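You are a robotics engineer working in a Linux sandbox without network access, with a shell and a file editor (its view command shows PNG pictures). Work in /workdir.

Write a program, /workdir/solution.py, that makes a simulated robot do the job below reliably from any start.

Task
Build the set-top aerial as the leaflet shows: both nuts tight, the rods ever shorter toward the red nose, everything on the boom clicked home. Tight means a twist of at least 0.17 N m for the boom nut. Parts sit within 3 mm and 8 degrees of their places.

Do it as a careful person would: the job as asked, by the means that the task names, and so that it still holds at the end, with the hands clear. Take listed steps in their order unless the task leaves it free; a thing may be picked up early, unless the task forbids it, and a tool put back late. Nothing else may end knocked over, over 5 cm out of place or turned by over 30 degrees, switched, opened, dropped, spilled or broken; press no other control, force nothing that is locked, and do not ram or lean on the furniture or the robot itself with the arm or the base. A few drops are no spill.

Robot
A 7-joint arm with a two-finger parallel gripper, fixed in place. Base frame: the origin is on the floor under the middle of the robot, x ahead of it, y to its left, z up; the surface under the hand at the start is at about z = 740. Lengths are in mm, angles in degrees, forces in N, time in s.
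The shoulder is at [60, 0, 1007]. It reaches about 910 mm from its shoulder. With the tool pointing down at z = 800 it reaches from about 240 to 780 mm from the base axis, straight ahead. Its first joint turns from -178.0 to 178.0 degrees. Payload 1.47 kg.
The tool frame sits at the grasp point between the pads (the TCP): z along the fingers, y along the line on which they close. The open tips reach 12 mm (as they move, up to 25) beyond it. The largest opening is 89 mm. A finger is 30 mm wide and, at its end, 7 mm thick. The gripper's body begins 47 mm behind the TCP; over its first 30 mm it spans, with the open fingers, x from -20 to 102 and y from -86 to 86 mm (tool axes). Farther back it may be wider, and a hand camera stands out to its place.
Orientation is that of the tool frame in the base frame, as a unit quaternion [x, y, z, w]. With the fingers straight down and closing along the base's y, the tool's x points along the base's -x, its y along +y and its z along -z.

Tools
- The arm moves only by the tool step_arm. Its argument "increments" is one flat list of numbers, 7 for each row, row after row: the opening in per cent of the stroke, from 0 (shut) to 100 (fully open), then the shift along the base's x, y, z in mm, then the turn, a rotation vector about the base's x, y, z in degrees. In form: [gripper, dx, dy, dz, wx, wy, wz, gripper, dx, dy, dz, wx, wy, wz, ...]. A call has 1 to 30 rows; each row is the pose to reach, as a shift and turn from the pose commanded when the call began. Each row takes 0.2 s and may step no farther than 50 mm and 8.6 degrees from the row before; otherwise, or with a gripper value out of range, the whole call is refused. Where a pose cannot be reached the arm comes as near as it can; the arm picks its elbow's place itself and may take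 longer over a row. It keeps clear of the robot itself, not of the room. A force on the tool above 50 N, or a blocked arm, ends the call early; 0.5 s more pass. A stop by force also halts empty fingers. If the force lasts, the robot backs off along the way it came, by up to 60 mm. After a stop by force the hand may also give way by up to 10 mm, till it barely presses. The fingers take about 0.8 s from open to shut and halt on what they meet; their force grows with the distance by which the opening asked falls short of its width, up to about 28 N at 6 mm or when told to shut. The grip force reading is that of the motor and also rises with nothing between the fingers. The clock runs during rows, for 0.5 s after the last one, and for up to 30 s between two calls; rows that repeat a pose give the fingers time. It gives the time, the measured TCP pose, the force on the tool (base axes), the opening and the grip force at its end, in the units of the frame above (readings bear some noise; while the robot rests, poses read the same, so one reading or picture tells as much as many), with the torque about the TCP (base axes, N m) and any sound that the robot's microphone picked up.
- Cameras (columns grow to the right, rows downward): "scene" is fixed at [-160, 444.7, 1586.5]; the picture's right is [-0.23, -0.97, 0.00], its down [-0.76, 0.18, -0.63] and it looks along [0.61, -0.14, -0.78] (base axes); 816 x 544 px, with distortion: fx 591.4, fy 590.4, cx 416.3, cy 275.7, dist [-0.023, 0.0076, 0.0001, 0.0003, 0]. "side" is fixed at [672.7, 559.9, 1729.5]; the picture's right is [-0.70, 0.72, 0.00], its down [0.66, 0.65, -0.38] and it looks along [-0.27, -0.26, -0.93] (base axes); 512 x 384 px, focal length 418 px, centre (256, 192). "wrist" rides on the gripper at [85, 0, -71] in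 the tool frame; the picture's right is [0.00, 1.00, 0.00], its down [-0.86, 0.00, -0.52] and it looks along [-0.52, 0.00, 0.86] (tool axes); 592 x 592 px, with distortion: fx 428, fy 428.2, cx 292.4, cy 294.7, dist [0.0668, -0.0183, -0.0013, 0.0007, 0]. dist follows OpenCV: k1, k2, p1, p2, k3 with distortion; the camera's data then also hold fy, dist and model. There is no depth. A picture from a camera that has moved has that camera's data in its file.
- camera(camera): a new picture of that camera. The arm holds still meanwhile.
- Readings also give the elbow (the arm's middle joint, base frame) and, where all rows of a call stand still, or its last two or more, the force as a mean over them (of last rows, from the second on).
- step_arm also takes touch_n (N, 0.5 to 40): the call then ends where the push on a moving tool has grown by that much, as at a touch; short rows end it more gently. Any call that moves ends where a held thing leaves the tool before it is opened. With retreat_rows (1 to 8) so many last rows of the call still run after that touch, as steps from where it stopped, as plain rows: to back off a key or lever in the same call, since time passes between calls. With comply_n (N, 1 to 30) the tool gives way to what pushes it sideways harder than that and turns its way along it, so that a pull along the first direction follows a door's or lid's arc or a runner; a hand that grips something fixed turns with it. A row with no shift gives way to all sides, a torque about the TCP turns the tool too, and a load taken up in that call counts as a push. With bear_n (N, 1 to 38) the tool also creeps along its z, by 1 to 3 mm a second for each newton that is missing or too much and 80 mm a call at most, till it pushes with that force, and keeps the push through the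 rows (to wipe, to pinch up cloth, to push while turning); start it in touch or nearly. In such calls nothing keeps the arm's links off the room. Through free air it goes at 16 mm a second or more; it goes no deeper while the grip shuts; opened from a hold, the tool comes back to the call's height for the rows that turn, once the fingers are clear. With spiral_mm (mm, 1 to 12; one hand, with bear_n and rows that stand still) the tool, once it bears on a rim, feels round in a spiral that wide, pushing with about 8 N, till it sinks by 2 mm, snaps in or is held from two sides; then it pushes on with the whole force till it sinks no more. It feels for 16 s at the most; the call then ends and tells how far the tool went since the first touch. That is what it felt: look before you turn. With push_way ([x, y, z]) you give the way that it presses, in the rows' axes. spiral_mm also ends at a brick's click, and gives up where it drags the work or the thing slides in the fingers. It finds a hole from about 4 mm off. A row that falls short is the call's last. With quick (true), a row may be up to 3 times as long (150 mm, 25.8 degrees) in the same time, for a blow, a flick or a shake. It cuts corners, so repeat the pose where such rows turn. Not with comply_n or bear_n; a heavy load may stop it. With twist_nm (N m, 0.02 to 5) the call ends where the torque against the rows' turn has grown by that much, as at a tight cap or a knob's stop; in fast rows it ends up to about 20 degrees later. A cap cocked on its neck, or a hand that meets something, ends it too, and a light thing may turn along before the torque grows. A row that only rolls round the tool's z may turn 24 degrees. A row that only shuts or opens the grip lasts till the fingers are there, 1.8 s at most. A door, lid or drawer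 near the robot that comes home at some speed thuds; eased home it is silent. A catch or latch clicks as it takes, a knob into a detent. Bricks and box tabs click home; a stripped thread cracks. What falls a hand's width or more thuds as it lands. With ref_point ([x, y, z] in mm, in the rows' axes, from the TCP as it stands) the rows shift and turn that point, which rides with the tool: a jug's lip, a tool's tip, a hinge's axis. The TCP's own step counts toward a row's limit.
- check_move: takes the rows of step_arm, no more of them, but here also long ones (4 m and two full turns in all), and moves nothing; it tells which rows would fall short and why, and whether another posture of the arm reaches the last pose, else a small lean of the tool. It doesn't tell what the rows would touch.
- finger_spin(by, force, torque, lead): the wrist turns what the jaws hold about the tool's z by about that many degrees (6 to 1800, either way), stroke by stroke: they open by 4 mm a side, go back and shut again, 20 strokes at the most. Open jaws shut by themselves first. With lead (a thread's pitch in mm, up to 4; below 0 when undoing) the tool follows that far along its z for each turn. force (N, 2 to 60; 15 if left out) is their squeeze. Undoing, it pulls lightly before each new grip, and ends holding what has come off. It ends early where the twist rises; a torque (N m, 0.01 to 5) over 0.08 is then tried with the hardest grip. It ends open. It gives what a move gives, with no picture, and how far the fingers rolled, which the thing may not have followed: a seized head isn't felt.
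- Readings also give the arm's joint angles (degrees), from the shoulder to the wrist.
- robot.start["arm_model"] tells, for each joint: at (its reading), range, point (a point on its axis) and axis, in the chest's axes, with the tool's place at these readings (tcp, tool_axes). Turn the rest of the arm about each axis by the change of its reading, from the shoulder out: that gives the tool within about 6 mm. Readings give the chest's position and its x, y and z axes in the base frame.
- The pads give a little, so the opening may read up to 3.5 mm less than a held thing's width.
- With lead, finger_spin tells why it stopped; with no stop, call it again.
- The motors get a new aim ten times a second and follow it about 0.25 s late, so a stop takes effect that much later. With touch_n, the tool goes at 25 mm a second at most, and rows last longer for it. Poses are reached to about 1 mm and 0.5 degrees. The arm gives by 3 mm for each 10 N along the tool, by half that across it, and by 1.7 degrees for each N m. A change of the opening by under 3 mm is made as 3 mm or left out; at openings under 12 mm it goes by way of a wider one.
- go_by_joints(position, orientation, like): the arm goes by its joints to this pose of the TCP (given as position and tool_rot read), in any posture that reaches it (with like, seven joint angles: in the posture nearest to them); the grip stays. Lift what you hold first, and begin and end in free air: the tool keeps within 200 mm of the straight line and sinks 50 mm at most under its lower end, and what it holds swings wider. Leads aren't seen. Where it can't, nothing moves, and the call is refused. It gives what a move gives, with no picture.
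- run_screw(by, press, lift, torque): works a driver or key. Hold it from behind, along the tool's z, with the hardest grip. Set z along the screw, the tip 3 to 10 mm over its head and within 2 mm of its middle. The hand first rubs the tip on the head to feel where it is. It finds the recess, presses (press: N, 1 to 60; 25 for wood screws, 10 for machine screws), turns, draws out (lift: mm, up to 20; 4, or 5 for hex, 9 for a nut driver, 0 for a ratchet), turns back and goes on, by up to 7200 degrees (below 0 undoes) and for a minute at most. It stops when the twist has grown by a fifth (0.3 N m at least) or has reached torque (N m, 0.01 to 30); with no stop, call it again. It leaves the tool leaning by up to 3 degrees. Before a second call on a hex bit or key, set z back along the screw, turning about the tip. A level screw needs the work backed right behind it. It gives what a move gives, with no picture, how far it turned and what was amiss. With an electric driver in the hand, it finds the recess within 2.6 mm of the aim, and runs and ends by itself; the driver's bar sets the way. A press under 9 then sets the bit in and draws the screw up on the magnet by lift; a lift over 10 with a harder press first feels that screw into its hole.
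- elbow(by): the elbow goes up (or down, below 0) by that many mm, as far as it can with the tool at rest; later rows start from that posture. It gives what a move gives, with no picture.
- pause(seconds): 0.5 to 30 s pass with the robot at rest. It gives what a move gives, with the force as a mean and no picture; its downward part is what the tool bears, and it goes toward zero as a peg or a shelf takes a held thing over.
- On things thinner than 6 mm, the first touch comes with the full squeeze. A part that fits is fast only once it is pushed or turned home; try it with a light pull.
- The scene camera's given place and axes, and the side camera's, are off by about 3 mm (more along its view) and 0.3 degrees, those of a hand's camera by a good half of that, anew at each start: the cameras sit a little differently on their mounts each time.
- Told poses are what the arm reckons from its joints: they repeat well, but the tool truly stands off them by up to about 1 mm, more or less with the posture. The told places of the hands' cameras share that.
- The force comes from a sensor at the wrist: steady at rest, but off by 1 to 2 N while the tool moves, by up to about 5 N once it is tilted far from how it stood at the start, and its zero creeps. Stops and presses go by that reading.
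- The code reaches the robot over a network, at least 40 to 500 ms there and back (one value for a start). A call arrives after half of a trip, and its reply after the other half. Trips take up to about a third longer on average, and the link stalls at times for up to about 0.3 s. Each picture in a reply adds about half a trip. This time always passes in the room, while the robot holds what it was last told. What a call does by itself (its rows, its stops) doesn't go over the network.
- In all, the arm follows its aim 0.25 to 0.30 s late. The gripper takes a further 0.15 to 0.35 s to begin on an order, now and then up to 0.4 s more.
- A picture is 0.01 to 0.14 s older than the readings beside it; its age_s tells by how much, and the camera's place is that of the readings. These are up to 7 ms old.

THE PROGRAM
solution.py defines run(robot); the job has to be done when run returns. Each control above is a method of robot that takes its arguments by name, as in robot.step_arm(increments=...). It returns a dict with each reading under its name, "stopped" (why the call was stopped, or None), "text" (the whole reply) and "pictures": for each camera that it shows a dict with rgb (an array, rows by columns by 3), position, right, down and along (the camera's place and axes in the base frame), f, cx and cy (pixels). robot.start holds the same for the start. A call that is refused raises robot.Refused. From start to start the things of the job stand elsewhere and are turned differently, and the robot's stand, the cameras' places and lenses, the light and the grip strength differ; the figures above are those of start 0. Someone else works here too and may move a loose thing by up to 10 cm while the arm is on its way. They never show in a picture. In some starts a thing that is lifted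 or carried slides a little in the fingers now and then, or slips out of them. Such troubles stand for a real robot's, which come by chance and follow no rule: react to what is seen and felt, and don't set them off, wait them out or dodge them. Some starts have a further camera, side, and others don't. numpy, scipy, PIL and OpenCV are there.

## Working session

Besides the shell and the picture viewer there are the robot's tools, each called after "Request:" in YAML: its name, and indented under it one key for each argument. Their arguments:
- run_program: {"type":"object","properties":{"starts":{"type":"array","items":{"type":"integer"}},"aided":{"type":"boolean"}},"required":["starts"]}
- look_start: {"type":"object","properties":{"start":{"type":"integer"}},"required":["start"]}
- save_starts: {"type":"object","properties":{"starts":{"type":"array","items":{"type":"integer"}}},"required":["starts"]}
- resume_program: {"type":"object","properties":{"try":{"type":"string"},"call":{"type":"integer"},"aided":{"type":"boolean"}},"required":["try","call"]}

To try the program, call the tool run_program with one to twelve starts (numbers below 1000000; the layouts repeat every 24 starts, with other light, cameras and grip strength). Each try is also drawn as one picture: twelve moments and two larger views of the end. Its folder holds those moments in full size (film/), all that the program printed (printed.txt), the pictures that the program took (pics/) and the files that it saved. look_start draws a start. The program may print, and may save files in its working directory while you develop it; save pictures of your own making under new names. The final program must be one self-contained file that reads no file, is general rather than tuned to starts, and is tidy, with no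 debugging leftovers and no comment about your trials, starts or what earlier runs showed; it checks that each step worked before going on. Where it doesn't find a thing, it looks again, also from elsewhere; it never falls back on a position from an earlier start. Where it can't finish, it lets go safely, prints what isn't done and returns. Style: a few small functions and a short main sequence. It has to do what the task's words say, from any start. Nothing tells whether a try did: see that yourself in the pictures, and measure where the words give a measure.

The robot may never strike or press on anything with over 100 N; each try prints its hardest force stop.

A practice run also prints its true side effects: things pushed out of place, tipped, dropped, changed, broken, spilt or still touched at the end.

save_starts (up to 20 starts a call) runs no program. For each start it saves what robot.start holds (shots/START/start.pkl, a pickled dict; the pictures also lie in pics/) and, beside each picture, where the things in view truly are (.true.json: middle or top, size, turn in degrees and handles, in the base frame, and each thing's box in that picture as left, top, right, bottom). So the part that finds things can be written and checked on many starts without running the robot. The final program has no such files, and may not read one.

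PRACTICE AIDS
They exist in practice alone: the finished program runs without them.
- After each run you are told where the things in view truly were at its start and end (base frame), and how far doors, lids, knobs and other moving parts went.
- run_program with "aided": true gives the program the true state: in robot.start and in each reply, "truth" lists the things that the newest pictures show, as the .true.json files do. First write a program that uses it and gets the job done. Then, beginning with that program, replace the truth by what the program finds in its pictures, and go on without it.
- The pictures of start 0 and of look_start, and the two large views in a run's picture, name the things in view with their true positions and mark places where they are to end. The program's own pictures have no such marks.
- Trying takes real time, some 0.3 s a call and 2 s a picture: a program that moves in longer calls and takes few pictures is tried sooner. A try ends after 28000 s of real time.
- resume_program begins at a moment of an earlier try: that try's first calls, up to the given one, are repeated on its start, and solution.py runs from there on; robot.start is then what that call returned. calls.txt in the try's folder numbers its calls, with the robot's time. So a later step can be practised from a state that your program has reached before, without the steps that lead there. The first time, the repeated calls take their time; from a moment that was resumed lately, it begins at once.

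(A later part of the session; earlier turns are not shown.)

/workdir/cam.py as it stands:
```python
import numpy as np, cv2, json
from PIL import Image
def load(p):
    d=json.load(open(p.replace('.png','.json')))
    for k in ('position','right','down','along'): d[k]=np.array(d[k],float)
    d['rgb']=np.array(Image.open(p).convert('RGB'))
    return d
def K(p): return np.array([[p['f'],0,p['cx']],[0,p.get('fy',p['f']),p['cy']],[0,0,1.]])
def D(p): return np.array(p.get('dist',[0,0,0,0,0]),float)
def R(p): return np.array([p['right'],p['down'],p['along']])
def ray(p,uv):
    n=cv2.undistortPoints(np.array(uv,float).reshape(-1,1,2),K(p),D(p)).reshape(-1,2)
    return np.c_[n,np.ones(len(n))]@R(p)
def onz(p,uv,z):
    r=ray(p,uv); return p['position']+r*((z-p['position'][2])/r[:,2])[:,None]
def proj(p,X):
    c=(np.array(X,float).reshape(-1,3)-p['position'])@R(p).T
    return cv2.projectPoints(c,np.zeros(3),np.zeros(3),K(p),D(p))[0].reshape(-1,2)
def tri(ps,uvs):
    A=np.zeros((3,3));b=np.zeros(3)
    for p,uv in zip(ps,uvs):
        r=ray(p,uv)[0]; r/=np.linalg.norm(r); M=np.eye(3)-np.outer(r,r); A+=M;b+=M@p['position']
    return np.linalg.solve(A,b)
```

```bash
cd /workdir && cat src/g_world.py src/e_bench.py
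```

```text
# ---------------------------------------------------------------- what is known of the scene

ROUGH = (8, 8, 8, 15, 15, 20)
ON_FLOOR = (4, 4, 0.05, 0.01, 0.01, 6)
FINE = (3, 2, 1.5, 1.5)
CLOSE = (12, 8, 5, 3, 2.5, 2, 2)
GOOD_FIT, TIPPED, LEANING = 0.25, 0.85, 0.7


class Part:
    def __init__(self, name):
        self.name, self.shape = name, SHAPES[name]
        self.pose, self.flat, self.doubted, self.mounted = None, False, False, name == "foot"

    @property
    def place(self):
        return carry(self.pose, self.shape.core)

    @property
    def cloud(self):
        return carry(self.pose, self.shape.cloud)

    def covers(self, point, margin):
        return self.shape.distances(carry(inv(self.pose), [point])).min() < margin


class Scene:
    """The parts and the board, measured with the hand camera."""

    def __init__(self, arm):
        self.arm, self.board, self.tone, self.in_hand = arm, None, None, None
        self.mounting, self.fixtures = np.eye(4), np.zeros((0, 3))
        self.parts = [Part(name) for name in ("foot", "boom", "reflector", *RODS, "box", "lid",
                                              "nut", "nut", "pillar", "pillar")]
        self.foot = self.parts[0]

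    def named(self, name):
        return [part for part in self.parts if part.name == name]

    def known(self, but=()):
        return [part for part in self.parts if part.pose is not None and part not in (*but, self.in_hand)]

    def near(self, point, but):
        """The known parts that might hide something at a point."""
        return [part for part in self.known(but) if part.covers(point, 70)]

    def detect(self, parts, views):
        """Looks for parts anywhere in the views; those that aren't found are left without a pose."""
        for part in parts:
            part.pose, part.doubted = None, False
        for name in dict.fromkeys(part.name for part in parts):
            shape, tried = SHAPES[name], []
            for guess in guesses(name, views, self.board, self.known()):
                tried.append(fit(shape, guess, closest(views, carry(guess, shape.core), 3), ROUGH, (10, 6, 4, 2.5)))
            tried.sort(key=lambda pair: -pair[1] * (LEANING if self.laid_flat(name, pair[0]) is None else 1))
            for part in (part for part in parts if part.name == name):
                free = [pose for pose, _ in tried
                        if not any(other.covers(carry(pose, shape.core), 2) for other in self.known())]
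                fits = [self.measure(part, pose, views) for pose in free[:6]]
                fits = [result for result in fits if not self.clashes(carry(result[0], shape.cloud))]
                pose, score, flat = max(fits, key=lambda result: result[1], default=(None, 0, False))
                part.pose, part.flat = (pose if score > GOOD_FIT else None), flat
                NOTE("detect", name, round(score, 2), flat, WHERE(self, part))

    def clashes(self, points):
        """Whether some points lie well inside the board or a known part."""
        sunk = (points[:, 2] < self.board.top - 4) & (self.board.overhang(points) < -8)
        return sunk.any() or any(part.shape.distances(carry(inv(part.pose), points)).min() < -3.5 for part in self.known())

    def floors(self, name):
        return self.board.top + np.array([0, -BOARD_THICKNESS, *[BATTEN] * (name == "boom")])

    def laid_flat(self, name, pose):
        return levelled(SHAPES[name], pose, self.floors(name))

    def measure(self, part, guess, views):
        """Fits a part in several views; gives its pose, the score and whether it lies flat."""
        place = carry(guess, part.shape.core)
        views, others = closest(views, place, 5), self.near(place, [part])
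        pose, score = fit(part.shape, guess, views, ROUGH, (4, *FINE), others)
        if (flat := self.laid_flat(part.name, pose)) is not None:
            flat, flat_score = fit(part.shape, flat, views, ON_FLOOR, (3, *FINE), others)
            if flat_score > LEANING * score:
                return flat, flat_score * (1 if is_upright(flat) else TIPPED), True
        grounded = dropped(part.shape, pose, self.floors(part.name))
        return (grounded if abs(grounded[2, 3] - pose[2, 3]) < 3.5 else pose), LEANING * score, False

    def calibrate(self, views):
        """Finds how the camera sits on the hand, by making all views agree on the parts."""
        parts = self.known()
        slack = np.concatenate([(3, 3, 3, 0.3, 0.3, 0.3), *[ON_FLOOR if part.flat else ROUGH for part in parts],
                                *[(0.3, 0.3, 0.3, 0.08, 0.08, 0.08)] * len(views)])
        state, first = np.zeros(len(slack)), 6 + 6 * len(parts)
        for reach in (4, 3, 2, 2, 1.5, 1.5):
            normal, pull = np.diag(slack ** -2.0), -state / slack ** 2
            for (i, part), (j, view) in itertools.product(enumerate(parts), enumerate(views)):
                if match := match_edges(view, part.shape, part.pose, reach, self.near(part.place, [part])):
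                    points, normals, offsets, sure, _ = match
                    eye = -pixel_slopes(view, points, normals, view.eye)
                    slopes = np.c_[eye[:, :3] @ view.pose[:3, :3], eye[:, 3:] @ view.pose[:3, :3],
                                   pixel_slopes(view, points, normals, part.place), eye]
                    index = np.r_[0:6, 6 + 6 * i:12 + 6 * i, first + 6 * j:first + 6 * j + 6]
                    weighted = slopes.T * sure / (1 + (offsets / (reach / 2)) ** 2) ** 2 / 2
                    normal[np.ix_(index, index)] += weighted @ slopes
                    pull[index] += weighted @ offsets
            step = np.linalg.solve(normal, pull)
            state += step
            self.mounting = shift(state[:3]) @ turn(state[3:6])
            for part, move in zip(parts, step[6:first].reshape(-1, 6)):
                part.pose = nudge(part.pose, move, part.place)
            for view, stray in zip(views, state[first:].reshape(-1, 6)):
                view.pose = nudge(view.told @ self.mounting, stray, view.told[:3, 3])

    @property
    def ceiling(self):
        """The height above which the hand can go anywhere."""
        tops = [carry(part.pose, part.shape.corners)[:, 2].max() for part in self.known()]
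        return max(tops + [self.board.top + STUD_TOP]) + 15

    def look(self):
        view = self.arm.picture()
        view.pose = view.told @ self.mounting
        self.tone = view.balance(self.tone)
        return view

    def look_at(self, point, distance, bearings, most=3):
        views = []
        for pose in lookouts(self.arm, point, distance, bearings)[:most]:
            self.arm.travel(pose, self.ceiling + 20)
            views.append(self.look())
        return views

    def sweep(self, distance, bearings):
        """Views of the whole board and what is round it."""
        return [view for k, x in enumerate((-0.78, 0, 0.78)) for view in self.look_at(
            carry(self.board.pose, (x * self.board.half[0], 0, self.board.top)), distance, bearings[::(-1) ** k])]

    def strayed(self, views, but):
        """Measures anew the loose parts that the views show; gives those that have left their places."""
        for part in self.known(but):
            if not part.mounted and sum(view.shows(part.place[None], 25)[0] for view in views) > 1:
                pose, score, flat = self.measure(part, part.pose, views)
                if score < 1.5 * GOOD_FIT:
                    NOTE("strayed", part.name, round(score, 2))
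                    yield part
                else:
                    part.pose, part.flat = pose, flat

    def search(self, parts):
        """Looks for parts round their last places, and then everywhere from new sides."""
        places = [part.place for part in parts if part.pose is not None]
        views = [view for place in distinct([(0, place) for place in places], 60)
                 for view in self.look_at(place, 330, (-50, -310, -180, -100, -260))]
        parts = [*parts, *self.strayed(views, parts)]
        for distance, bearings in ((400, (-45, -315)), (340, (-110, -250)), (460, (-25, -180, -335)), (0, ())):
            if views:
                self.detect(parts, views)
            if not (parts := [part for part in parts if part.pose is None]) or not bearings:
                return
            views += self.sweep(distance, bearings)

    def find_aerial(self):
        """Looks for the foot where it has been shifted to; what is mounted goes with it."""
        foot = self.foot
        views = self.look_at(foot.place, 400, (-50, -310, -180, -100, -260))
        tried = [foot.pose, *foot_guesses("foot", views, self.board, ())]
        pose, score = max((fit(foot.shape, guess, views, (15, 15, *ON_FLOOR[2:]), (24, 16, *CLOSE)) for guess in tried),
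                          key=lambda result: result[1])
        NOTE("aerial", round(score, 2), (pose - foot.pose)[:3, 3].round(1))
        if score > GOOD_FIT:
            self.move(foot, pose @ turn(Z, 180 * (pose[:3, 0] @ foot.pose[:3, 0] < 0)))
        for part in self.parts:
            part.doubted &= not part.mounted

    def move(self, part, pose):
        """Notes a part's new pose; the rest of the aerial goes with a mounted part."""
        change = pose @ inv(part.pose)
        for other in self.known():
            if other is part or (part.mounted and other.mounted):
                other.pose = change @ other.pose

    def sight(self, part, view, slack):
        """Fits a part, with what is mounted on it, to one close view; it has to show near its place."""
        shape, group = part.shape, [part]
        for other in self.known([part]):
            if part.mounted and other.mounted and other.pose[2, 3] > part.pose[2, 3]:
                shape = shape.joined(other.shape, carry(inv(part.pose), other.pose[:3, 3]))
                group.append(other)
        others = self.near(part.place, group) + [other for other in self.parts if other is self.in_hand]
        pose, score = fit(shape, part.pose, [view], slack, CLOSE, others)
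        NOTE("sight", part.name, round(score, 2), (carry(pose, part.shape.core) - part.place).round(2), turn_between(part.pose, pose).round(2))
        if score < GOOD_FIT or norm(carry(pose, part.shape.core) - part.place) > 6:
            part.doubted = True
            raise Setback(f"the {part.name} is not where it should be")
        return pose

    def refresh(self, part, view):
        self.move(part, self.sight(part, view, ON_FLOOR if part.flat else (3, 3, 0.7, 2, 2, 3)))

    def measure_hold(self, hold, view):
        """Where the held part is in the tool's frame; it may have slid in the fingers."""
        tool, shape = view.tool, self.in_hand.shape
        firm, slid = (fit(shape, tool @ hold, [view], slack, reaches, axes=tool) for slack, reaches in (
            ((1.5, 1, 0.3, 0.1, 0.3, 0.1), CLOSE), ((6, 1, 6, 0.3, 12, 0.3), (24, 16, *CLOSE))))
        apart = np.abs(carry(firm[0], shape.corners) - carry(slid[0], shape.corners)).max()
        pose, score = slid if apart > 2.5 and slid[1] > firm[1] + 0.1 else firm
        NOTE("hold", self.in_hand.name, "slid" if pose is slid[0] else "firm", *((round(r[1], 2), (inv(tool) @ r[0] - hold)[:3, 3].round(2), turn_between(hold, inv(tool) @ r[0]).round(1)) for r in (firm, slid)))
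        if score < GOOD_FIT:
            raise Setback("it does not sit in the fingers as it should")
        self.in_hand.pose = pose
        return inv(tool) @ pose

    def note_fixtures(self, views):
        """Notes the board's rim and the wooden battens on it as things to keep clear of."""
        area = self.board.area(0)
        wood = agreed(views, "wood", area + Z * BATTEN) > 0.5
        wood = cv2.morphologyEx(wood.view(np.uint8), cv2.MORPH_OPEN, disc(9)) > 0
        inside = self.board.overhang(area)
        self.fixtures = np.r_[area[wood & (inside < -10)] + Z * BATTEN, area[inside > -CELL / 2 - 1]]

    def find_board(self):
        """Finds the board from the first picture and a look round from high above it."""
        arm, shoulder = self.arm, self.arm.kinematics.shoulder
        views, place = [View(arm.robot.start["pictures"]["wrist"], Shape(finger_solids(arm.gap)))], arm.pose[:3, 3]
        self.tone = views[0].board_tone()
        if self.tone is not None:
            views[0].balance(self.tone)
            with contextlib.suppress(Setback):
                place = Board(views, TABLE).pose[:3, 3]
        out = (place - shoulder) * (1, 1, 0)
        place = at_level(shoulder + unit(out) * np.clip(norm(out), 350, 520), TABLE + 350)
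        poses = [shift(place) @ down(arm.bearing(place) + bearing) for bearing in (-60, -180, -300)]
        with contextlib.suppress(Setback):
            arm.call("go_by_joints", position=place.tolist(), like=arm.kinematics.solve(poses[0]).tolist(),
                     orientation=Rotation.from_matrix(poses[0][:3, :3]).as_quat().tolist())
        for pose in poses:
            arm.travel(pose, TABLE + 200)
            views.append(arm.picture())
        tones = [tone for view in views if (tone := view.board_tone()) is not None]
        if not tones:
            raise Setback("the board is not in sight")
        self.tone = np.median(tones, 0)
        for view in views:
            view.balance(self.tone)
        self.board = Board(views, TABLE + BOARD_THICKNESS)
        return views

    def feel_board(self):
        """Touches a bare spot of the board to learn its height."""
        arm, spot = self.arm, Room(self, None).spots[0]
        pose = shift(spot + Z * tip_reach(20)) @ down(arm.bearing(spot) - 180)
        arm.opening = opening(20)
        arm.travel(shift(Z * 12) @ pose, self.ceiling)
        arm.move(shift(Z * -12) @ pose, pace=2, touch_n=3)
        rise = arm.pose[2, 3] - pose[2, 3]
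        NOTE("board", rise)
        arm.follow(shift(Z * 20) @ arm.aim)
        if abs(rise) < 4:
            self.board.top += rise
            for part in self.known():
                part.pose = shift(Z * rise) @ part.pose

    def survey(self):
        """Finds the board and the parts, and calibrates the camera on them."""
        views = self.find_board()
        for _ in range(2):
            length = self.board.half[0]
            views += self.sweep(380, (-305, -55))
            self.board = Board(views, self.board.top)
            if self.board.half[0] < length + 25:
                break
        self.detect(self.parts, views)
        self.note_fixtures(views)
        self.feel_board()
        self.calibrate(views)
        self.detect([part for part in self.parts if not part.flat], views)
        self.search([part for part in self.parts if part.pose is None or not (part.flat and is_upright(part.pose))])
        if self.foot.pose is None:
            raise GiveUp("the foot is nowhere to be seen")
        self.foot.pose = self.foot.pose @ turn(Z, 180 * (self.foot.pose[:3, 0] @ self.board.pose[:3, 0] < 0))


# ---------------------------------------------------------------- the work table

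CELL = 3
SURROUND = 130
TABLE, BOARD_THICKNESS, BATTEN = 740, 8, 8
GROUND = np.stack(np.meshgrid(np.arange(-300, 1000, CELL), np.arange(-900, 1000, CELL)), -1).astype(float)


def at_level(points, z):
    return np.concatenate([points[..., :2], np.full(points.shape[:-1] + (1,), float(z))], -1)


def colour_at(views, colour, points):
    """How much of a colour each view shows at each point; nan where it doesn't show the point."""
    flat = points.reshape(-1, 3)
    amounts = np.full((len(views), len(flat)), np.nan, np.float32)
    for amount, view in zip(amounts, views):
        pixels = np.rint(view.pixels(flat)).astype(int)
        shown = ((pixels >= 0) & (pixels < view.size)).all(1)
        columns, rows = pixels[shown].T
        amount[shown] = np.where(view.clear[rows, columns], view.maps[colour][rows, columns], np.nan)
    return amounts.reshape(len(views), *points.shape[:-1])


def agreed(views, colour, points):
    """How far the views agree that these points have a colour."""
    amounts = colour_at(views, colour, points)
    return np.nansum(amounts, 0) / (np.isfinite(amounts).sum(0) + 0.3)


def disc(diameter):
    return cv2.getStructuringElement(cv2.MORPH_ELLIPSE, (int(diameter / CELL) | 1,) * 2)


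def largest_patch(mask):
    count, labels, stats, _ = cv2.connectedComponentsWithStats(mask.astype(np.uint8))
    return (labels == 1 + stats[1:, cv2.CC_STAT_AREA].argmax()) if count > 1 else mask > 0


def rectangle(points, z):
    """The pose, x along the longer side, and the half sides of the rectangle round points."""
    middle, sides, yaw = cv2.minAreaRect(points[:, :2].astype(np.float32))
    return shift(*middle, z) @ turn(Z, yaw + 90 * (sides[1] > sides[0])), np.sort(sides)[::-1] / 2


class Board:
    """The blue board that the kit lies on; its y points away from the robot."""

    def __init__(self, views, top):
        seen = np.nan_to_num(colour_at(views, "board", at_level(GROUND, top))).max(0) > 0.7
        seen = cv2.morphologyEx(seen.view(np.uint8), cv2.MORPH_OPEN, disc(12))
        seen = cv2.morphologyEx(cv2.morphologyEx(seen, cv2.MORPH_CLOSE, disc(36)), cv2.MORPH_OPEN, disc(60))
        if not seen.any():
            raise Setback("the board is not in sight")
        self.pose, self.half = rectangle(GROUND[largest_patch(seen)], 0)
        self.pose = self.pose @ turn(Z, 180 * (self.pose[:2, 1] @ self.pose[:2, 3] < 0))
        self.top = top

    def overhang(self, points):
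        """How far points lie outside the board's rim; below 0 inside."""
        return (np.abs(carry(inv(self.pose), points)[..., :2]) - self.half).max(-1)

    def floor(self, points):
        return self.top - BOARD_THICKNESS * (self.overhang(points) > 0)

    def area(self, margin, spacing=CELL):
        """A grid of points over the board and so far round it."""
        x, y = (np.arange(-half - margin, half + margin + 1, spacing) for half in self.half)
        return carry(self.pose, np.stack(np.meshgrid(x, y, self.top), -1)[:, :, 0])


def lookouts(arm, point, distance, bearings):
    """For each bearing, counted from the arm's, a reachable pose whose camera faces the point."""
    poses = []
    for bearing in bearings:
        for lean in (0, -15, 15, -30):
            attitude = down(arm.bearing(point) + bearing) @ turn(Y, lean)
            camera = attitude @ CAMERA
            pose = shift(point - distance * camera[:3, 2] - camera[:3, 3]) @ attitude
            if arm.reaches(pose):
                poses.append(pose)
                break
    return poses
```

```bash
cd /workdir && cat src/c_vision.py src/f_find.py; cat dev.py exp.py ov.py tp.py lg.sh ed.py; ls runs
```

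```text
# ---------------------------------------------------------------- pictures

def soft(value, edge, width):
    return np.clip((value - edge) / width + 0.5, 0, 1)


class View:
    """One picture with its camera's pose and, once balanced, a map of each part colour."""

    def __init__(self, picture, fingers):
        self.told = np.eye(4)
        self.told[:3] = np.transpose([picture[k] for k in ("right", "down", "along", "position")])
        self.told[:3, :3] = Rotation.from_matrix(self.told[:3, :3]).as_matrix()
        self.pose, self.tool = self.told, self.told @ inv(CAMERA)
        self.focal = np.array([picture["f"], picture.get("fy", picture["f"])], float)
        self.centre = np.array([picture["cx"], picture["cy"]], float)
        self.dist = np.array(picture.get("dist", np.zeros(5)), float)
        self.rgb = cv2.GaussianBlur(picture["rgb"].astype(np.float32), (0, 0), 0.7)
        self.size = np.array(self.rgb.shape[1::-1])
        self.fingers = fingers
        self.maps = {}

    @property
    def eye(self):
        return self.pose[:3, 3]

    def clear(self):
        """The pixels that the fingers leave free."""
        mask = np.ones(self.size[::-1], np.uint8)
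        corners = self.pixels(carry(self.tool, self.fingers.corners)).reshape(8, -1, 2)
        for solid in np.moveaxis(corners, 1, 0):
            cv2.fillConvexPoly(mask, cv2.convexHull(solid.astype(np.int32)), 0)
        return cv2.erode(mask, np.ones((9, 9))) > 0

    def tones(self):
        """Warmth, greenness and lightness of each pixel, as logarithms."""
        red, green, blue = np.moveaxis(np.log(self.rgb + 2), -1, 0)
        return np.dstack([red - blue, green - (red + blue) / 2, (red + green + blue) / 3])

    def board_tone(self):
        """The tone of the largest light blue-grey area, or None."""
        tones = self.tones()[::6, ::6].reshape(-1, 3)
        bluish = tones[(np.abs(tones - (0, 0.06, 4.6)) < (0.28, 0.09, 0.8)).all(1)]
        if len(bluish) < 150:
            return None
        near = (np.abs(bluish[::12, None] - bluish) < (0.06, 0.04, 0.3)).all(2)
        return np.median(bluish[near[near.sum(1).argmax()]], 0)

    def balance(self, board_tone):
        """Makes the colour maps, relative to the board's colour; returns that as seen here."""
        tones = self.tones()
        sample = tones[::4, ::4].reshape(-1, 3)
        alike = (np.abs(sample - board_tone) < (0.09, 0.05, 0.9)).all(1)
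        if alike.mean() > 0.02:
            board_tone = np.array([*board_tone[:2], np.median(sample[alike, 2])])
        warm, green, light = np.moveaxis((tones - board_tone).astype(np.float32), -1, 0)
        grey = soft(warm, 0.12, 0.12) * soft(-warm, -0.47, 0.12) * soft(-green, -0.08, 0.08)
        self.maps = {
            "red": soft(-green, 0.3, 0.15) * soft(warm, 0.6, 0.2),
            "orange": soft(warm, 1.15, 0.3) * soft(green, -0.25, 0.1),
            "blue": soft(-warm, 0.42, 0.2),
            "black": soft(-light, 0.42, 0.2) * soft(warm, 0.08, 0.12) * soft(-warm, -0.75, 0.2)
            * soft(-green, -0.1, 0.1),
            "iron": grey * soft(-light, -0.1, 0.2),
            "metal": np.maximum(grey * soft(light, -0.3, 0.2), soft(light, 0.5, 0.2) * soft(-warm, -0.45, 0.1)),
            "board": soft(-np.abs(warm), -0.14, 0.1) * soft(-np.abs(green), -0.1, 0.08)
            * soft(-light, -0.45, 0.2),
            "wood": soft(warm, 0.55, 0.1) * soft(-warm, -1.1, 0.2) * soft(green, -0.1, 0.1) * soft(light, -0.4, 0.2),
        }
        return board_tone

    def pixels(self, points):
        local = (np.asarray(points, float) - self.eye) @ self.pose[:3, :3]
        x, y = np.moveaxis(np.clip(local[..., :2] / np.maximum(local[..., 2:], 1), -1.4, 1.4), -1, 0)
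        k1, k2, p1, p2, k3 = self.dist
        r2 = x * x + y * y
        gain = 1 + r2 * (k1 + r2 * (k2 + r2 * k3))
        bent = [x * gain + 2 * p1 * x * y + p2 * (r2 + 2 * x * x),
                y * gain + 2 * p2 * x * y + p1 * (r2 + 2 * y * y)]
        return np.stack(bent, -1) * self.focal + self.centre

    def rays(self, pixels):
        matrix = np.array([[self.focal[0], 0, self.centre[0]], [0, self.focal[1], self.centre[1]], Z])
        flat = cv2.undistortPoints(np.reshape(pixels, (-1, 1, 2)).astype(float), matrix, self.dist)[:, 0]
        return unit(np.c_[flat, np.ones(len(flat))] @ self.pose[:3, :3].T)

    def at_height(self, pixels, z):
        rays = self.rays(pixels)
        return self.eye + rays * (z - self.eye[2]) / np.minimum(rays[:, 2:], -0.05)

    def shows(self, points, margin=4):
        """Which points lie in the picture and not behind the fingers."""
        pixels = self.pixels(points)
        shown = ((pixels > margin) & (pixels < self.size - 1 - margin)).all(1)
        if shown.any():
            to_tool = inv(self.tool)
            shown[shown] = ~self.fingers.hides(carry(to_tool, points[shown]), carry(to_tool, self.eye), 0.5)
        return shown

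    def read(self, image, pixels):
        grid = np.asarray(pixels, np.float32).reshape(len(pixels), -1, 2)
        values = cv2.remap(image, grid, None, cv2.INTER_LINEAR, borderMode=cv2.BORDER_REPLICATE)
        return values.reshape(np.shape(pixels)[:-1] + image.shape[2:])


# ---------------------------------------------------------------- fitting shapes to pictures

def match_edges(view, shape, pose, reach, others=()):
    """Looks up to `reach` pixels across each edge of a shape for that edge in the picture.

    Gives the samples' points, their normals in the picture, the offsets found, how sure each is
    and which samples lie on the shape's rim.
    """
    point, out, tangent, colour, rim = shape.outline(carry(inv(pose), view.eye))
    point = carry(pose, point)
    keep = view.shows(point) & (rim if reach > 3 else True)
    for other in others:
        if keep.any():
            back = inv(other.pose)
            keep[keep] = ~other.shape.hides(carry(back, point[keep]), carry(back, view.eye), 0.5)
    if keep.sum() < 6:
        return None
    point, colour, rim = point[keep], colour[keep], rim[keep]
    pixel = view.pixels(point)
    along = unit(view.pixels(point + tangent[keep] @ pose[:3, :3].T * 0.1) - pixel)
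    normal = along[:, ::-1] * (1, -1)
    normal[((view.pixels(point + out[keep] @ pose[:3, :3].T * 0.1) - pixel) * normal).sum(1) < 0] *= -1
    steps = np.arange(-reach - 3, reach + 3.1, 0.5)
    line = pixel[:, None] + steps[:, None] * normal[:, None]
    lines = np.stack([line - 1.2 * along[:, None], line, line + 1.2 * along[:, None]], 2)
    inside = np.zeros(line.shape[:2])
    for name in np.unique(colour):
        inside[colour == name] = view.read(view.maps[name], lines[colour == name]).mean(2)
    drop = sum(inside[:, 6 - k:-6 - k] - inside[:, 6 + k:len(steps) - 6 + k] for k in (2, 4, 6)) / 3
    offsets = steps[6:-6]
    if reach > 3:
        response = np.maximum(drop, 0) * (1 - 0.5 * (offsets / reach) ** 2)
        sure = response.max(1) ** 2
    else:
        rgb = np.sqrt(view.read(view.rgb, lines).mean(2))
        response = np.linalg.norm(rgb[:, 7:-5] - rgb[:, 5:-7], axis=2)
        response *= np.where(rim[:, None], 0.3 + soft(drop, 0.25, 0.4), 1)
        sure = np.clip((response.max(1) - 0.15) / 0.5, 0, 1) * np.where(rim, 1, 0.5)
    best = np.clip(response.argmax(1), 1, len(offsets) - 2)
    before, peak, after = (response[np.arange(len(best)), best + k] for k in (-1, 0, 1))
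    sure = sure * (peak >= np.maximum(before, after))
    found = offsets[best] + 0.25 * np.clip((after - before) / (2 * peak - before - after + 1e-9), -1, 1)
    agree = np.where(rim, inside[:, len(steps) // 2 - 4], np.nan)
    return point, normal, found, sure, agree


def pixel_slopes(view, points, normals, pivot):
    """How far points move along their picture normals per mm and degree of a rigid step."""
    pixel = view.pixels(points)
    slope = np.stack([((view.pixels(points + 0.1 * a) - pixel) * normals).sum(1) for a in (X, Y, Z)], 1) * 10
    return np.c_[slope, np.radians(np.cross(points - pivot, slope))]


def fit(shape, guess, views, slack, reaches, others=(), axes=np.eye(4)):
    """Moves a shape from a guess till its edges lie on those in the views.

    `slack` tells how far it is likely to be off: three shifts and three turns along the axes.
    Gives the pose and a score from 0 to 1.
    """
    frame = np.kron(np.eye(2), axes[:3, :3])
    pose, moved, prior = guess, np.zeros(6), frame / np.square(slack) @ frame.T
    for reach in reaches:
        pivot = carry(pose, shape.middle)
        found = [(view, match_edges(view, shape, pose, reach, others)) for view in views]
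        found = [(pixel_slopes(view, *match[:2], pivot), *match[2:]) for view, match in found if match]
        if not found:
            return guess, 0.0
        slopes, offsets, sure, agree = (np.concatenate(column) for column in zip(*found))
        step, noise = np.zeros(6), max(reach / 3, 0.5)
        for width in (3 * noise, 2 * noise, noise, noise):
            left = offsets - slopes @ step
            weighted = slopes.T * sure / (1 + (left / width) ** 2) ** 2 / (3 * noise) ** 2
            step = np.linalg.solve(weighted @ slopes + prior, weighted @ offsets - prior @ moved)
        pose, moved = nudge(pose, step, pivot), moved + step
    rim = ~np.isnan(agree)
    if rim.sum() < 12:
        return pose, 0.0
    on_edge = np.minimum(2 * sure, 1) * np.exp(-(offsets - slopes @ step) ** 2 / 2)
    return pose, float(np.mean(on_edge[rim] * (0.3 + 0.7 * agree[rim])))


# ---------------------------------------------------------------- where parts may be

def caps(views, board):
    """The places of small red patches, where their rays from several views meet."""
    rays, owners = [], []
    for k, view in enumerate(views):
        _, _, stats, centres = cv2.connectedComponentsWithStats(((view.maps["red"] > 0.5) & view.clear).view(np.uint8))
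        centres = centres[1:][stats[1:, cv2.CC_STAT_AREA] >= 8]
        if len(centres):
            near = board.overhang(view.at_height(centres, board.top + 14)) < SURROUND
            rays += list(view.rays(centres)[near])
            owners += [k] * near.sum()
    rays, owners = np.reshape(rays, (-1, 3)), np.array(owners, int)
    eyes, heights = np.array([view.eye for view in views])[owners], np.arange(-6.0, 124)
    found = []
    for eye, ray in zip(eyes, rays):
        points = eye + ray * ((board.top + heights - eye[2]) / ray[2])[:, None]
        near = np.maximum(1 - (np.cross(points[:, None] - eyes, rays) ** 2).sum(2) / 3.5 ** 2, 0)
        votes = sum(near[:, owners == k].max(1) for k in set(owners)) - np.abs(heights - 14) / 200
        found.append((votes.max(), points[votes.argmax()]))
    return distinct(found, 6)


def distinct(rated_points, spacing):
    """The best of (rating, point) pairs that lie some way apart, best first."""
    kept = []
    for _, point in sorted(rated_points, key=lambda pair: -pair[0]):
        if all(norm(point - other) > spacing for other in kept):
            kept.append(point)
    return kept


def lumps(views, colour, board, width):
    """The middles of lumps of a colour about this wide, at any height."""
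    area, found = board.area(SURROUND), []
    for z in board.top + np.array([0, 9, 19, 29, 45, 65, 78, 92]):
        level = agreed(views, colour, at_level(area, z)).astype(np.float32)
        inner, outer = (cv2.GaussianBlur(level, (0, 0), width / CELL * k) for k in (0.25, 0.9))
        rating = inner - outer
        peaks = (rating == cv2.dilate(rating, disc(width))) & (inner > 0.55) & (rating > 0.2)
        found += zip(inner[peaks] + rating[peaks], at_level(area[peaks], z))
    return distinct(found, width)


def along(origin, way):
    """A pose whose y points this way and whose x is level."""
    pose, across = shift(origin), unit(np.cross(way, Z))
    pose[:3, :3] = np.transpose([across, unit(way), np.cross(across, unit(way))])
    return pose


def bar_guesses(name, views, board, known):
    length, height = (270, 22.6) if name == "reflector" else (RODS[name], BAR_HEIGHT)
    for one, two in itertools.combinations(caps(views, board), 2):
        if abs(norm(two - one) - (length - 5.5)) < 5:
            line = one + (two - one) * np.r_[0.06:0.36:8j, 0.64:0.94:8j][:, None]
            if agreed(views, "metal", line).mean() > 0.4:
                for roll in (0, 90, 180, 270):
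                    yield along((one + two) / 2, two - one) @ turn(Y, roll) @ shift(0, 0, -height)


def boom_guesses(name, views, board, known):
    ways = np.array([turn(Z, yaw) @ turn(Y, pitch) for yaw in range(0, 360, 2) for pitch in (0, -5, 5)])
    stripe = np.stack(np.meshgrid(np.linspace(-365, -20, 12), (0, -19, 19), 0), -1).reshape(3, 12, 3)
    found = []
    for nose in caps(views, board):
        metal = agreed(views, "metal", nose + np.einsum("wij,skj->wski", ways[:, :3, :3], stripe)).mean(2)
        rating = metal[:, 0] - metal[:, 1:].mean(1)
        found.append((rating.max(), shift(nose) @ ways[rating.argmax()]))
    for _, pose in sorted(found, key=lambda pair: -pair[0])[:3]:
        yield from (pose @ turn(X, roll) @ shift(-190, 0, -9) for roll in (0, 90))


def foot_guesses(name, views, board, known):
    area = board.area(0)
    dark = agreed(views, "iron", at_level(area, board.top + PLATE_TOP)) > 0.5
    dark = cv2.morphologyEx(dark.view(np.uint8), cv2.MORPH_CLOSE, disc(9))
    patch = largest_patch(cv2.morphologyEx(dark, cv2.MORPH_OPEN, disc(45)))
    if patch.any():
        yield rectangle(area[patch], board.top)[0]


def lump_guesses(name, views, board, known):
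    shape = SHAPES[name]
    if shape.round[0].any():
        attitudes = [turn(X, roll) for roll in ((0,) if name in EITHER_WAY_UP else (0, 180))]
        attitudes += [turn(Z, yaw) @ turn(Y, 90) for yaw in range(0, 360, 30)]
    else:
        attitudes = [turn(Z, yaw) @ turn(X, roll) for roll in (0, 180) for yaw in range(0, 180, 30)]
        attitudes += [turn(Z, yaw) @ turn(axis, 90) for axis in (X, Y) for yaw in range(0, 360, 30)]
    middles = lumps(views, shape.colours[0], board, 22)
    for middle in [point for point in middles if not any(part.covers(point, 3) for part in known)][:6]:
        yield from (shift(middle) @ attitude @ shift(-shape.core) for attitude in attitudes)


def guesses(name, views, board, known):
    """Rough poses of a part that the views suggest, leaving out the places of known parts."""
    finder = {"foot": foot_guesses, "boom": boom_guesses, "reflector": bar_guesses}.get(name, lump_guesses)
    poses = (bar_guesses if name in RODS else finder)(name, views, board, known)
    return [pose for pose in poses if not any(part.covers(carry(pose, SHAPES[name].core), 1) for part in known)]


def closest(views, point, count):
    """The views that show a point from the least distance."""
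    showing = [view for view in views if view.shows(point[None], 25)[0]]
    return sorted(showing or views, key=lambda view: norm(view.eye - point))[:count]


def dropped(shape, pose, floors):
    """The pose moved up or down onto the nearest of the floors."""
    drops = np.asarray(floors) - carry(pose, shape.cloud)[:, 2].min()
    return shift(Z * drops[np.abs(drops).argmin()]) @ pose


def levelled(shape, pose, floors):
    """The pose laid flat on one of the floors, if it nearly lies so; else None."""
    up = pose[:3, np.abs(pose[2, :3]).argmax()]
    flat = dropped(shape, righted(pose, up * np.sign(up[2]), carry(pose, shape.middle)), floors)
    return flat if np.abs(carry(flat, shape.corners) - carry(pose, shape.corners))[:, 2].max() < 4.5 else None


import glob,os,sys,time,json
for _f in sorted(glob.glob('/workdir/src/[a-y]_*.py')): exec(compile(open(_f).read(),_f,'exec'))
_log=open('log.txt','w')
def log(*a):
    print(*a,file=_log,flush=True)
def say(arm,tag):
    r=arm.reading
    t=[l for l in r['text'].split('\n') if not l.startswith(('chest','elbow','joint','tool_rot','position','clock','force:','wrist_t','finger_'))]
    log(tag,r['position'],'F',r['force'],'T',r['wrist_torque'],'gap',r['finger_gap'],r['finger_force'],' | '.join(t),[k for k in r if k not in ('stopped','text','clock','position','tool_rot','force','wrist_torque','finger_gap','finger_force','joint angles','elbow','chest position','chest axes','pictures','truth')])
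import pickle
_B=[None]; _T=time.time()
def NOTE(*a):
    b=_B[0]
    log(f"[{b.arm.reading['clock'] if b else 0:.0f}|{_N[0]}]",*a)
_N=[0]; VERB=[0]
def _count(robot):
    class R:
        start=robot.start; Refused=robot.Refused
        def __getattr__(s,k):
            f=getattr(robot,k)
            def g(**kw):
                _N[0]+=1; r=f(**kw)
                if r.get('heard') or VERB[0]: log(f"  <{_N[0]} {k}>",r.get('heard',''),r.get('position'),r.get('mean force',r.get('force')),r.get('wrist_torque'),r.get('finger_gap'),r.get('stopped') or '')
                return r
            return g
    return R()
def WHERE(S,p):
    if p.pose is None: return 'NONE'
    q=carry(inv(S.board.pose),p.place); return f"u{q[0]:.0f} v{q[1]:.0f} z{q[2]-S.board.top:.0f} tilt{angle(p.pose[:3,2],Z):.0f}"
def HOOK(b):
    _B[0]=b; S=b.scene
    if S.board is None: return
    log('he',S.mounting[:3,3].round(2),turn_between(np.eye(4),S.mounting).round(2),'top',S.board.top,S.board.half,len(S.fixtures))
    pickle.dump(dict(parts=[(p.name,p.pose,p.flat) for p in S.parts],board=S.board.__dict__,fixtures=S.fixtures,mounting=S.mounting,tone=S.tone),open('scene.pkl','wb'))
_run=run
def run(robot):
    try: _run(_count(robot))
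    except Exception:
        import traceback; log(traceback.format_exc())
    log('real',time.time()-_T)
exec(open('/workdir/dev.py').read())
def resumed(robot,k,run):
    st=pickle.load(open(f'/workdir/shots/{k}/start.pkl','rb')); R=_count(robot); R.start=dict(robot.start,arm_model=st['arm_model'])
    sc=pickle.load(open(glob.glob(f'/workdir/runs/{run}*/scene.pkl')[0],'rb'))
    R0=type('R0',(),{'start':st}); b=Builder(R0); b.arm.robot=R; b.arm.reading=R.start; b.arm.aim=pose_of(R.start); _B[0]=b
    S=b.scene; S.board=Board.__new__(Board); S.board.__dict__=sc['board']; S.fixtures=sc['fixtures']; S.mounting=sc['mounting']; S.tone=sc['tone']
    for p,(n,T,f) in zip(S.parts,sc['parts']): p.pose=T; p.flat=f
    return b
exec(open('off.py').read())
from pm import picmap
def ctx(run):
    run=glob.glob(f'/workdir/runs/{run}*')[0]; sc=pickle.load(open(run+'/scene.pkl','rb')); return run,sc,picmap(run)
def view(m,sc,c,gap):
    v=View(load(m[c]),Shape(finger_solids(gap))); v.pose=v.told@sc['mounting']; v.balance(sc['tone']); return v
exec(open('off.py').read())
# offline planning on the true layouts
def fake(k):
    st=pickle.load(open(f'shots/{k}/start.pkl','rb'))
    class R: start=st
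    arm=Arm(R); S=Scene(arm); T=truth(k)
    B=Board.__new__(Board); B.top=748; B.half=np.array([360,163.])
    slots={'rod 260':258,'rod 240':-222,'rod 220':334,'rod 200':-298,'rod 180':220,'rod 160':-336,'rod 140':-260,'rod 120':296}
    U=unit(np.array([1.,-1,0])); V=unit(np.array([1.,1,0]))
    c=np.median([np.array(t['centre'])-U*slots[t['nm']]-V*27 for t in T if t['nm'] in slots],0)
    B.pose=shift(c[0],c[1],0)@turn(Z,-45); S.board=B
    area=B.area(0); loc=carry(inv(B.pose),area)
    S.fixtures=np.r_[area[(np.abs(np.abs(loc[...,0])-128)<6)&(np.abs(loc[...,1]+121)<23)]+Z*8,area[B.overhang(area)>-2.5]]
    S.named('foot')[0].pose=B.pose@shift(0,27,748)
    for t in T:
        p=next(p for p in S.named(t['nm']) if p.pose is None)
        p.pose=shift(t['centre'])@turn(Z,t['yaw'])@turn(Y,t['tilt']*SIGN)@shift(-p.shape.middle)
        if p.name!='boom':
            p.pose=shift(Z*(t['foot_top_z'][0] if t['tilt'] in(0,90) else p.cloud[:,2].min())-Z*p.cloud[:,2].min())@p.pose
    return S
def seats_of(S,p,n):
    F=S.named('foot')[0].pose; Bm=F@shift(0,0,54)
    if p.name=='pillar': return [F@shift(STUDS[n],0,14)@turn(Z,a) for a in range(0,360,45)]
    if p.name=='nut': return [F@shift(STUDS[n],0,68)@turn(Z,a) for a in range(0,360,45)]
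    if p.name=='boom': return [Bm]
    if p.name=='lid': return [Bm@shift(-143,0,3.3+26.1)@turn(Z,a) for a in (0,180)]
    return [Bm@shift(SEATS[p.name],0,3.3)@turn(Z,a) for a in (0,180)]
SIGN=-1 if '-m' in sys.argv else 1
for k in [int(a) for a in sys.argv[1:] if a[0]!='-']:
    S=fake(k); out=[]
    for name in ('pillar','boom','nut','box','lid','reflector',*RODS):
        for n,p in enumerate(S.named(name)):
            seats=seats_of(S,p,n)
            for step in range(5):
                t=time.time(); room=Room(S,p); g=room.mounting_grip(p.pose,seats)
                if g: 
                    if g.cost>1: out.append(f'{name}:c{g.cost:.0f}')
                    break
                tilt=angle(p.pose[:3,2],Z)
                try: g,pose=room.rearrangement(seats,room)
                except Setback: out.append(f'{name} FAIL tilt {tilt:.0f} r {norm(p.place[:2]-(60,0)):.0f} {time.time()-t:.0f}s'); break
                a=(p.pose@g.tool)[:3,2]; b=(pose@g.tool)[:3,2]; nt=angle(pose[:3,2],Z)
                out.append(f'{name} {tilt:.0f}>{nt:.0f} lean {angle(a,-Z):.0f}>{angle(b,-Z):.0f} @{carry(inv(S.board.pose),pose[:3,3])[:2].round().astype(int)} {time.time()-t:.0f}s')
                if nt<30: pose=stood_up(pose)
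                elif nt<135: pose=nudge(pose,np.r_[0,0,0,unit(np.cross(pose[:3,2],Z))*(nt-90)],pose[:3,3])
                p.pose=pose; p.pose=shift(Z*(748-p.cloud[:,2].min()))@pose
            p.pose=seats[0]
    print(k,' | '.join(out),flush=True)
#!/bin/bash
# lg.sh RUN [pattern]
for d in /workdir/runs/$1*; do echo "== $d"; sed 's/array//g; s/np.float64//g; s/; the commanded pose.*one//; s/; the commanded pose.*got//; s/the force on the tool changed by as much as was asked/touch/; s/stopped in row/row/; s/  */ /g; s/\[ /[/g' $d/log.txt | grep -E "${2:-.}" | cut -c1-${3:-200}; done
def sub(f,a,b):
    f='/workdir/src/'+f; s=open(f).read(); assert s.count(a)==1,(f,s.count(a),a); open(f,'w').write(s.replace(a,b))
def between(f,a,b,new):
    f='/workdir/src/'+f; s=open(f).read(); i=s.index(a); j=s.index(b,i) if b else len(s); open(f,'w').write(s[:i]+new+s[j:])
003_start0
004_start0
005_start22
006_start0
006_start3
007_start0
007_start22
007_start3
007_start8
008_start22
009_start0
010_start0
011_start0
012_start28
012_start32
012_start46
013_start48
014_start24
015_start24
016_start51
016_start56
016_start58
016_start59
```

```bash
cd /workdir && ./lg.sh 016_start59 . 220 | awk '/\|39[0-9]\]|\|4[0-9][0-9]\]|<4[0-9][0-9]/' | head -50; sed -n '408,424p' runs/016_start59/calls.txt | cut -c1-260; ls runs/016_start59 runs/016_start59/film
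```

```text
[957|394] hold rod 200 firm (0.68, ([-1.15, -0.14, -0.1 ]), ([-0. , -0.1, 0. ])) (0.74, ([-0.62, -0.15, -0.69]), ([-0. , -0. , 0.1]))
[957|394] sight boom 0.77 [-0.28 0.58 -0. ] [0. 0. 0.]
[959|395] miss [0.47 0.12 0. 0.05 -0.31 -0.17]
[961|396] lowered 1.1 [0.3 -0.11] [0.9 0. 0.8]
 <400 step_arm> snap [445.8, 352.9, 849.2] [-0.7, -1.4, 16.9] [-0.13, 0.34, -0.03] 18.0 
[966|400] pressed ['snap'] [-1.3 -1.2 17.1] [445.8 352.9 849.2]
[967|401] home rod 200 [0.65 -0.04 0.17]
[970|404] sight rod 200 0.85 [0.2 0.07 -0.11] [-0.23 0.08 0.06]
[970|404] done rod 200 ['snap']
[970|404] rearrange rod 180 u220 v17 z18 tilt0 > 0 lean 0 0 (6.8, 19.8) [-0. 34. 38.] [202. -105. 748.]
[980|409] sight rod 180 0.86 [-0.4 -0.09 0. ] [0. -0. -0.03]
[985|412] gripped rod 180 6.8 6.8 [-0.3 -0.2 -0.2]
[996|418] SETBACK rod 180 the hand was stopped on its way row 3: the force on the tool passed its limit at 50 N (the readings are from after the stop)
[1029|437] set down rod 180 [2.5 0.9 36. ] row 3: touch
[1040|443] set down rod 180 [-0.9 -0.7 35.5] row 2: touch
[1051|449] set down rod 180 [-0.1 0.1 29.3] row 3: touch
[1060|454] set down rod 180 [0.5 -0.7 27. ] row 4: touch
[1069|459] set down rod 180 [-0.2 0.8 33.8] row 2: touch
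408 979.8 s step_arm
409 979.9 s camera
410 981.5 s step_arm
411 983.1 s step_arm
412 985.0 s step_arm
413 985.9 s step_arm
414 987.5 s step_arm
415 988.8 s step_arm
416 993.5 s step_arm
417 995.0 s step_arm
418 996.4 s step_arm
419 997.9 s step_arm
420 999.0 s step_arm
421 1003.6 s step_arm
422 1005.1 s step_arm
423 1006.7 s step_arm
424 1008.1 s step_arm
runs/016_start59:
calls.txt
film
film.png
log.txt
pics
printed.txt
scene.pkl
solution.py

runs/016_start59/film:
00_0s.png
01_32s.png
02_80s.png
03_115s.png
04_148s.png
05_190s.png
06_254s.png
07_361s.png
08_549s.png
09_717s.png
10_885s.png
11_1070s.png
```

```bash
cd /workdir && cat off.py pm.py; ./lg.sh 016_start56 "rearr|no way|SETBACK|detect box" 200 | head -20;  ./lg.sh 016_start58 "rearr|no way|SETBACK|detect box" 200 | head -12; ./lg.sh 016_start51 "rearr|no way|SETBACK" 200 | head -20
```

```text
import glob,json,sys,time,pickle
from cam import load
from PIL import Image
for _f in sorted(glob.glob('/workdir/src/[a-y]_*.py')): exec(compile(open(_f).read(),_f,'exec'))
NOTE=HOOK=lambda *a:None
WHERE=lambda *a:''
NAMES={'aerial boom':'boom','boom pillar':'pillar','boom nut':'nut','twin-rod reflector':'reflector','terminal box':'box','terminal box lid':'lid'}
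def nm(t): return NAMES.get(t['name']) or 'rod %d'%t['size'][1]
def truth(k): return [dict(t,nm=nm(t)) for t in json.load(open(f'/workdir/shots/{k%24}/pics/000_scene.true.json'))['things']]
def views_of(run,n=None):
    vs=[View(load(f),Shape(finger_solids(89))) for f in sorted(glob.glob(run+'/pics/*wrist.png'))[:n]]
    tone=vs[0].board_tone()
    for v in vs: v.balance(tone)
    return vs
def draw(v,shape,T,size=300,half=40):
    c=v.pixels(carry(T,shape.middle)); h=half*428/norm(v.eye-T[:3,3]); s=size/2/h
    M=np.array([[s,0,size/2-s*c[0]],[0,s,size/2-s*c[1]]]); im=cv2.warpAffine((255*(v.rgb/255)**.7).astype('uint8'),M,(size,size),flags=cv2.INTER_CUBIC)
    m=match_edges(v,shape,T,2)
    if m:
        for p,a in zip(v.pixels(m[0]),m[4]): cv2.circle(im,tuple(int(x) for x in (p*s+M[:,2]).round()),1,(0,255,0) if a==a else (255,255,0),-1)
    return im
import sys,glob,re
from PIL import Image, ImageDraw
import numpy as np
def picmap(run):
    calls=[int(l.split()[0]) for l in open(run+'/calls.txt') if l.strip().endswith('camera')]
    pics=[f for f in sorted(glob.glob(run+'/pics/*wrist.png'),key=lambda f:int(f.split('/')[-1].split('_')[0]))]
    pics=pics[1:]
    return dict(zip(calls[len(calls)-len(pics):],pics))
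if __name__=='__main__':
    run=glob.glob(f'/workdir/runs/{sys.argv[1]}*')[0]; m=picmap(run); cs=[int(a) for a in sys.argv[2:]]
    size=592 if len(cs)<=3 else 480 if len(cs)<=6 else 380; cols=min(len(cs),3 if len(cs)<=6 else 4)
    W=Image.new('RGB',(size*cols,size*((len(cs)+cols-1)//cols)))
    for i,c in enumerate(cs):
        c=min(m,key=lambda k:abs(k-c)); a=Image.open(m[c]).convert('RGB').resize((size,size),Image.LANCZOS)
        a=Image.fromarray((255*(np.array(a)/255.)**0.7).astype('uint8')); ImageDraw.Draw(a).text((3,3),str(c),fill=(255,255,0)); W.paste(a,(i%cols*size,i//cols*size))
    W.save('/workdir/v/p.png')
== /workdir/runs/016_start56
[87|40] detect box 0.41 True u-94 v-62 z12 tilt90
[163|60] detect box 0.56 True u-95 v-63 z12 tilt90
[240|101] rearrange nut u168 v44 z8 tilt0 > 0 lean 0 0 ((25.0), (38.0)) [-0. 0. 27.] [-173. -58. 748.]
[701|205] rearrange box u-95 v-63 z12 tilt90 > 90 lean 0 0 ((32.7), (45.7)) [-16. 0. 16.] [-66. -93. 760.]
[747|231] detect box 0.54 True u-79 v-71 z12 tilt90
[747|231] rearrange box u-79 v-71 z12 tilt90 > 90 lean 0 0 ((33.6), (46.6)) [-16. 0. 25.] [-43. -129. 760.]
[796|256] detect box 0.58 True u-53 v-106 z12 tilt90
[796|256] rearrange box u-53 v-106 z12 tilt90 > 90 lean 0 0 ((32.7), (45.7)) [-16. 0. 16.] [-43. -129. 760.]
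[843|284] detect box 0.56 True u-54 v-106 z12 tilt90
[843|284] rearrange box u-54 v-106 z12 tilt90 > 90 lean 0 0 ((32.7), (45.7)) [-16. 0. 16.] [-43. -129. 760.]
[887|311] detect box 0.57 True u-53 v-107 z12 tilt90
[887|311] rearrange box u-53 v-107 z12 tilt90 > 90 lean 0 0 ((33.6), (46.6)) [-16. -0. 25.] [-43. -129. 760.]
[933|338] detect box 0.59 True u-54 v-107 z12 tilt90
[933|338] rearrange box u-54 v-107 z12 tilt90 > 90 lean 0 0 ((33.6), (46.6)) [-16. -0. 25.] [-43. -129. 760.]
[977|363] detect box 0.6 True u-54 v-106 z12 tilt90
[977|363] rearrange box u-54 v-106 z12 tilt90 > 90 lean 0 0 ((33.6), (46.6)) [-16. -0. 25.] [-43. -129. 760.]
[1021|388] detect box 0.54 True u-53 v-107 z12 tilt90
[1021|388] rearrange box u-53 v-107 z12 tilt90 > 90 lean 0 0 ((32.7), (45.7)) [-16. -0. 16.] [-43. -129. 760.]
[1066|415] detect box 0.58 True u-54 v-107 z12 tilt90
== /workdir/runs/016_start58
[49|24] detect box 0.48 False u52 v-180 z6 tilt100
[80|28] detect box 0.54 False u52 v-181 z6 tilt100
[149|57] detect box 0.55 False u52 v-181 z6 tilt101
[212|95] rearrange nut u175 v16 z8 tilt0 > 0 lean 0 0 ((25.0), (38.0)) [-0. 0. 27.] [166. -57. 748.]
[643|193] rearrange box u52 v-181 z6 tilt101 > 101 lean 11 11 ((32.7), (45.7)) [-16. 1. 16.] [-56. -129. 767.]
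[688|217] detect box 0.59 True u-62 v-109 z12 tilt90
[688|217] rearrange box u-62 v-109 z12 tilt90 > 90 lean 0 0 ((32.7), (45.7)) [-16. 0. 16.] [-56. -129. 760.]
[730|242] detect box 0.56 True u-62 v-106 z12 tilt90
[730|242] rearrange box u-62 v-106 z12 tilt90 > 90 lean 0 0 ((32.7), (45.7)) [-16. -0. 16.] [-56. -129. 760.]
[774|269] detect box 0.54 True u-62 v-106 z12 tilt90
[774|269] rearrange box u-62 v-106 z12 tilt90 > 90 lean 0 0 ((32.7), (45.7)) [-16. -0. 16.] [-56. -129. 760.]
== /workdir/runs/016_start51
[237|95] rearrange box u-161 v60 z12 tilt90 > 90 lean 0 0 ((33.6), (46.6)) [-25. 0. 25.] [-177. -81. 760.]
[290|122] rearrange lid u175 v52 z10 tilt0 > 0 lean 0 0 ((34.0), (47.0)) [0. 0. 29.] [320. -117. 748.]
[760|218] rearrange box u-172 v-57 z12 tilt90 > 8 lean 15 67 ((33.6), (46.6)) [-18. -0. 29.] [-55. -105. 749.]
[988|345] rearrange rod 240 u-223 v18 z18 tilt0 > 0 lean 20 20 (6.8, 19.8) [7. 34. 36.] [-4. -105. 748.]
[1069|391] rearrange rod 220 u375 v13 z0 tilt175 > 98 lean 0 84 (6.8, 19.8) [-2. 45. -4.] [5. -113. 860.]
[1129|417] rearrange rod 220 u62 v-28 z48 tilt154 > 92 lean 10 64 ((17.6), (30.6)) [-0. 7. 3.] [11. -120. 858.]
```

View /workdir/runs/016_start59/film/11_1070s.png

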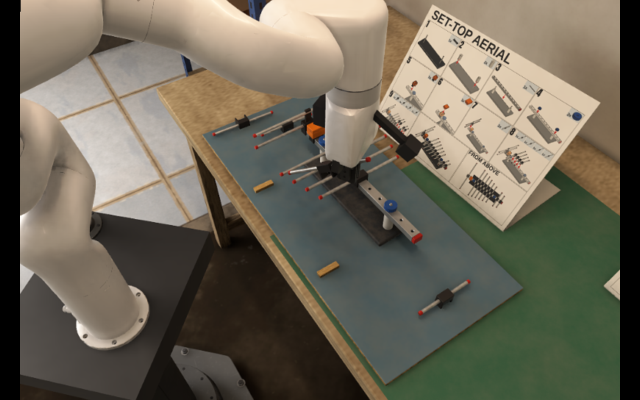

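```bash
cd /workdir && python3 pm.py 016_start59 404 409
```

```text
(no output)
```

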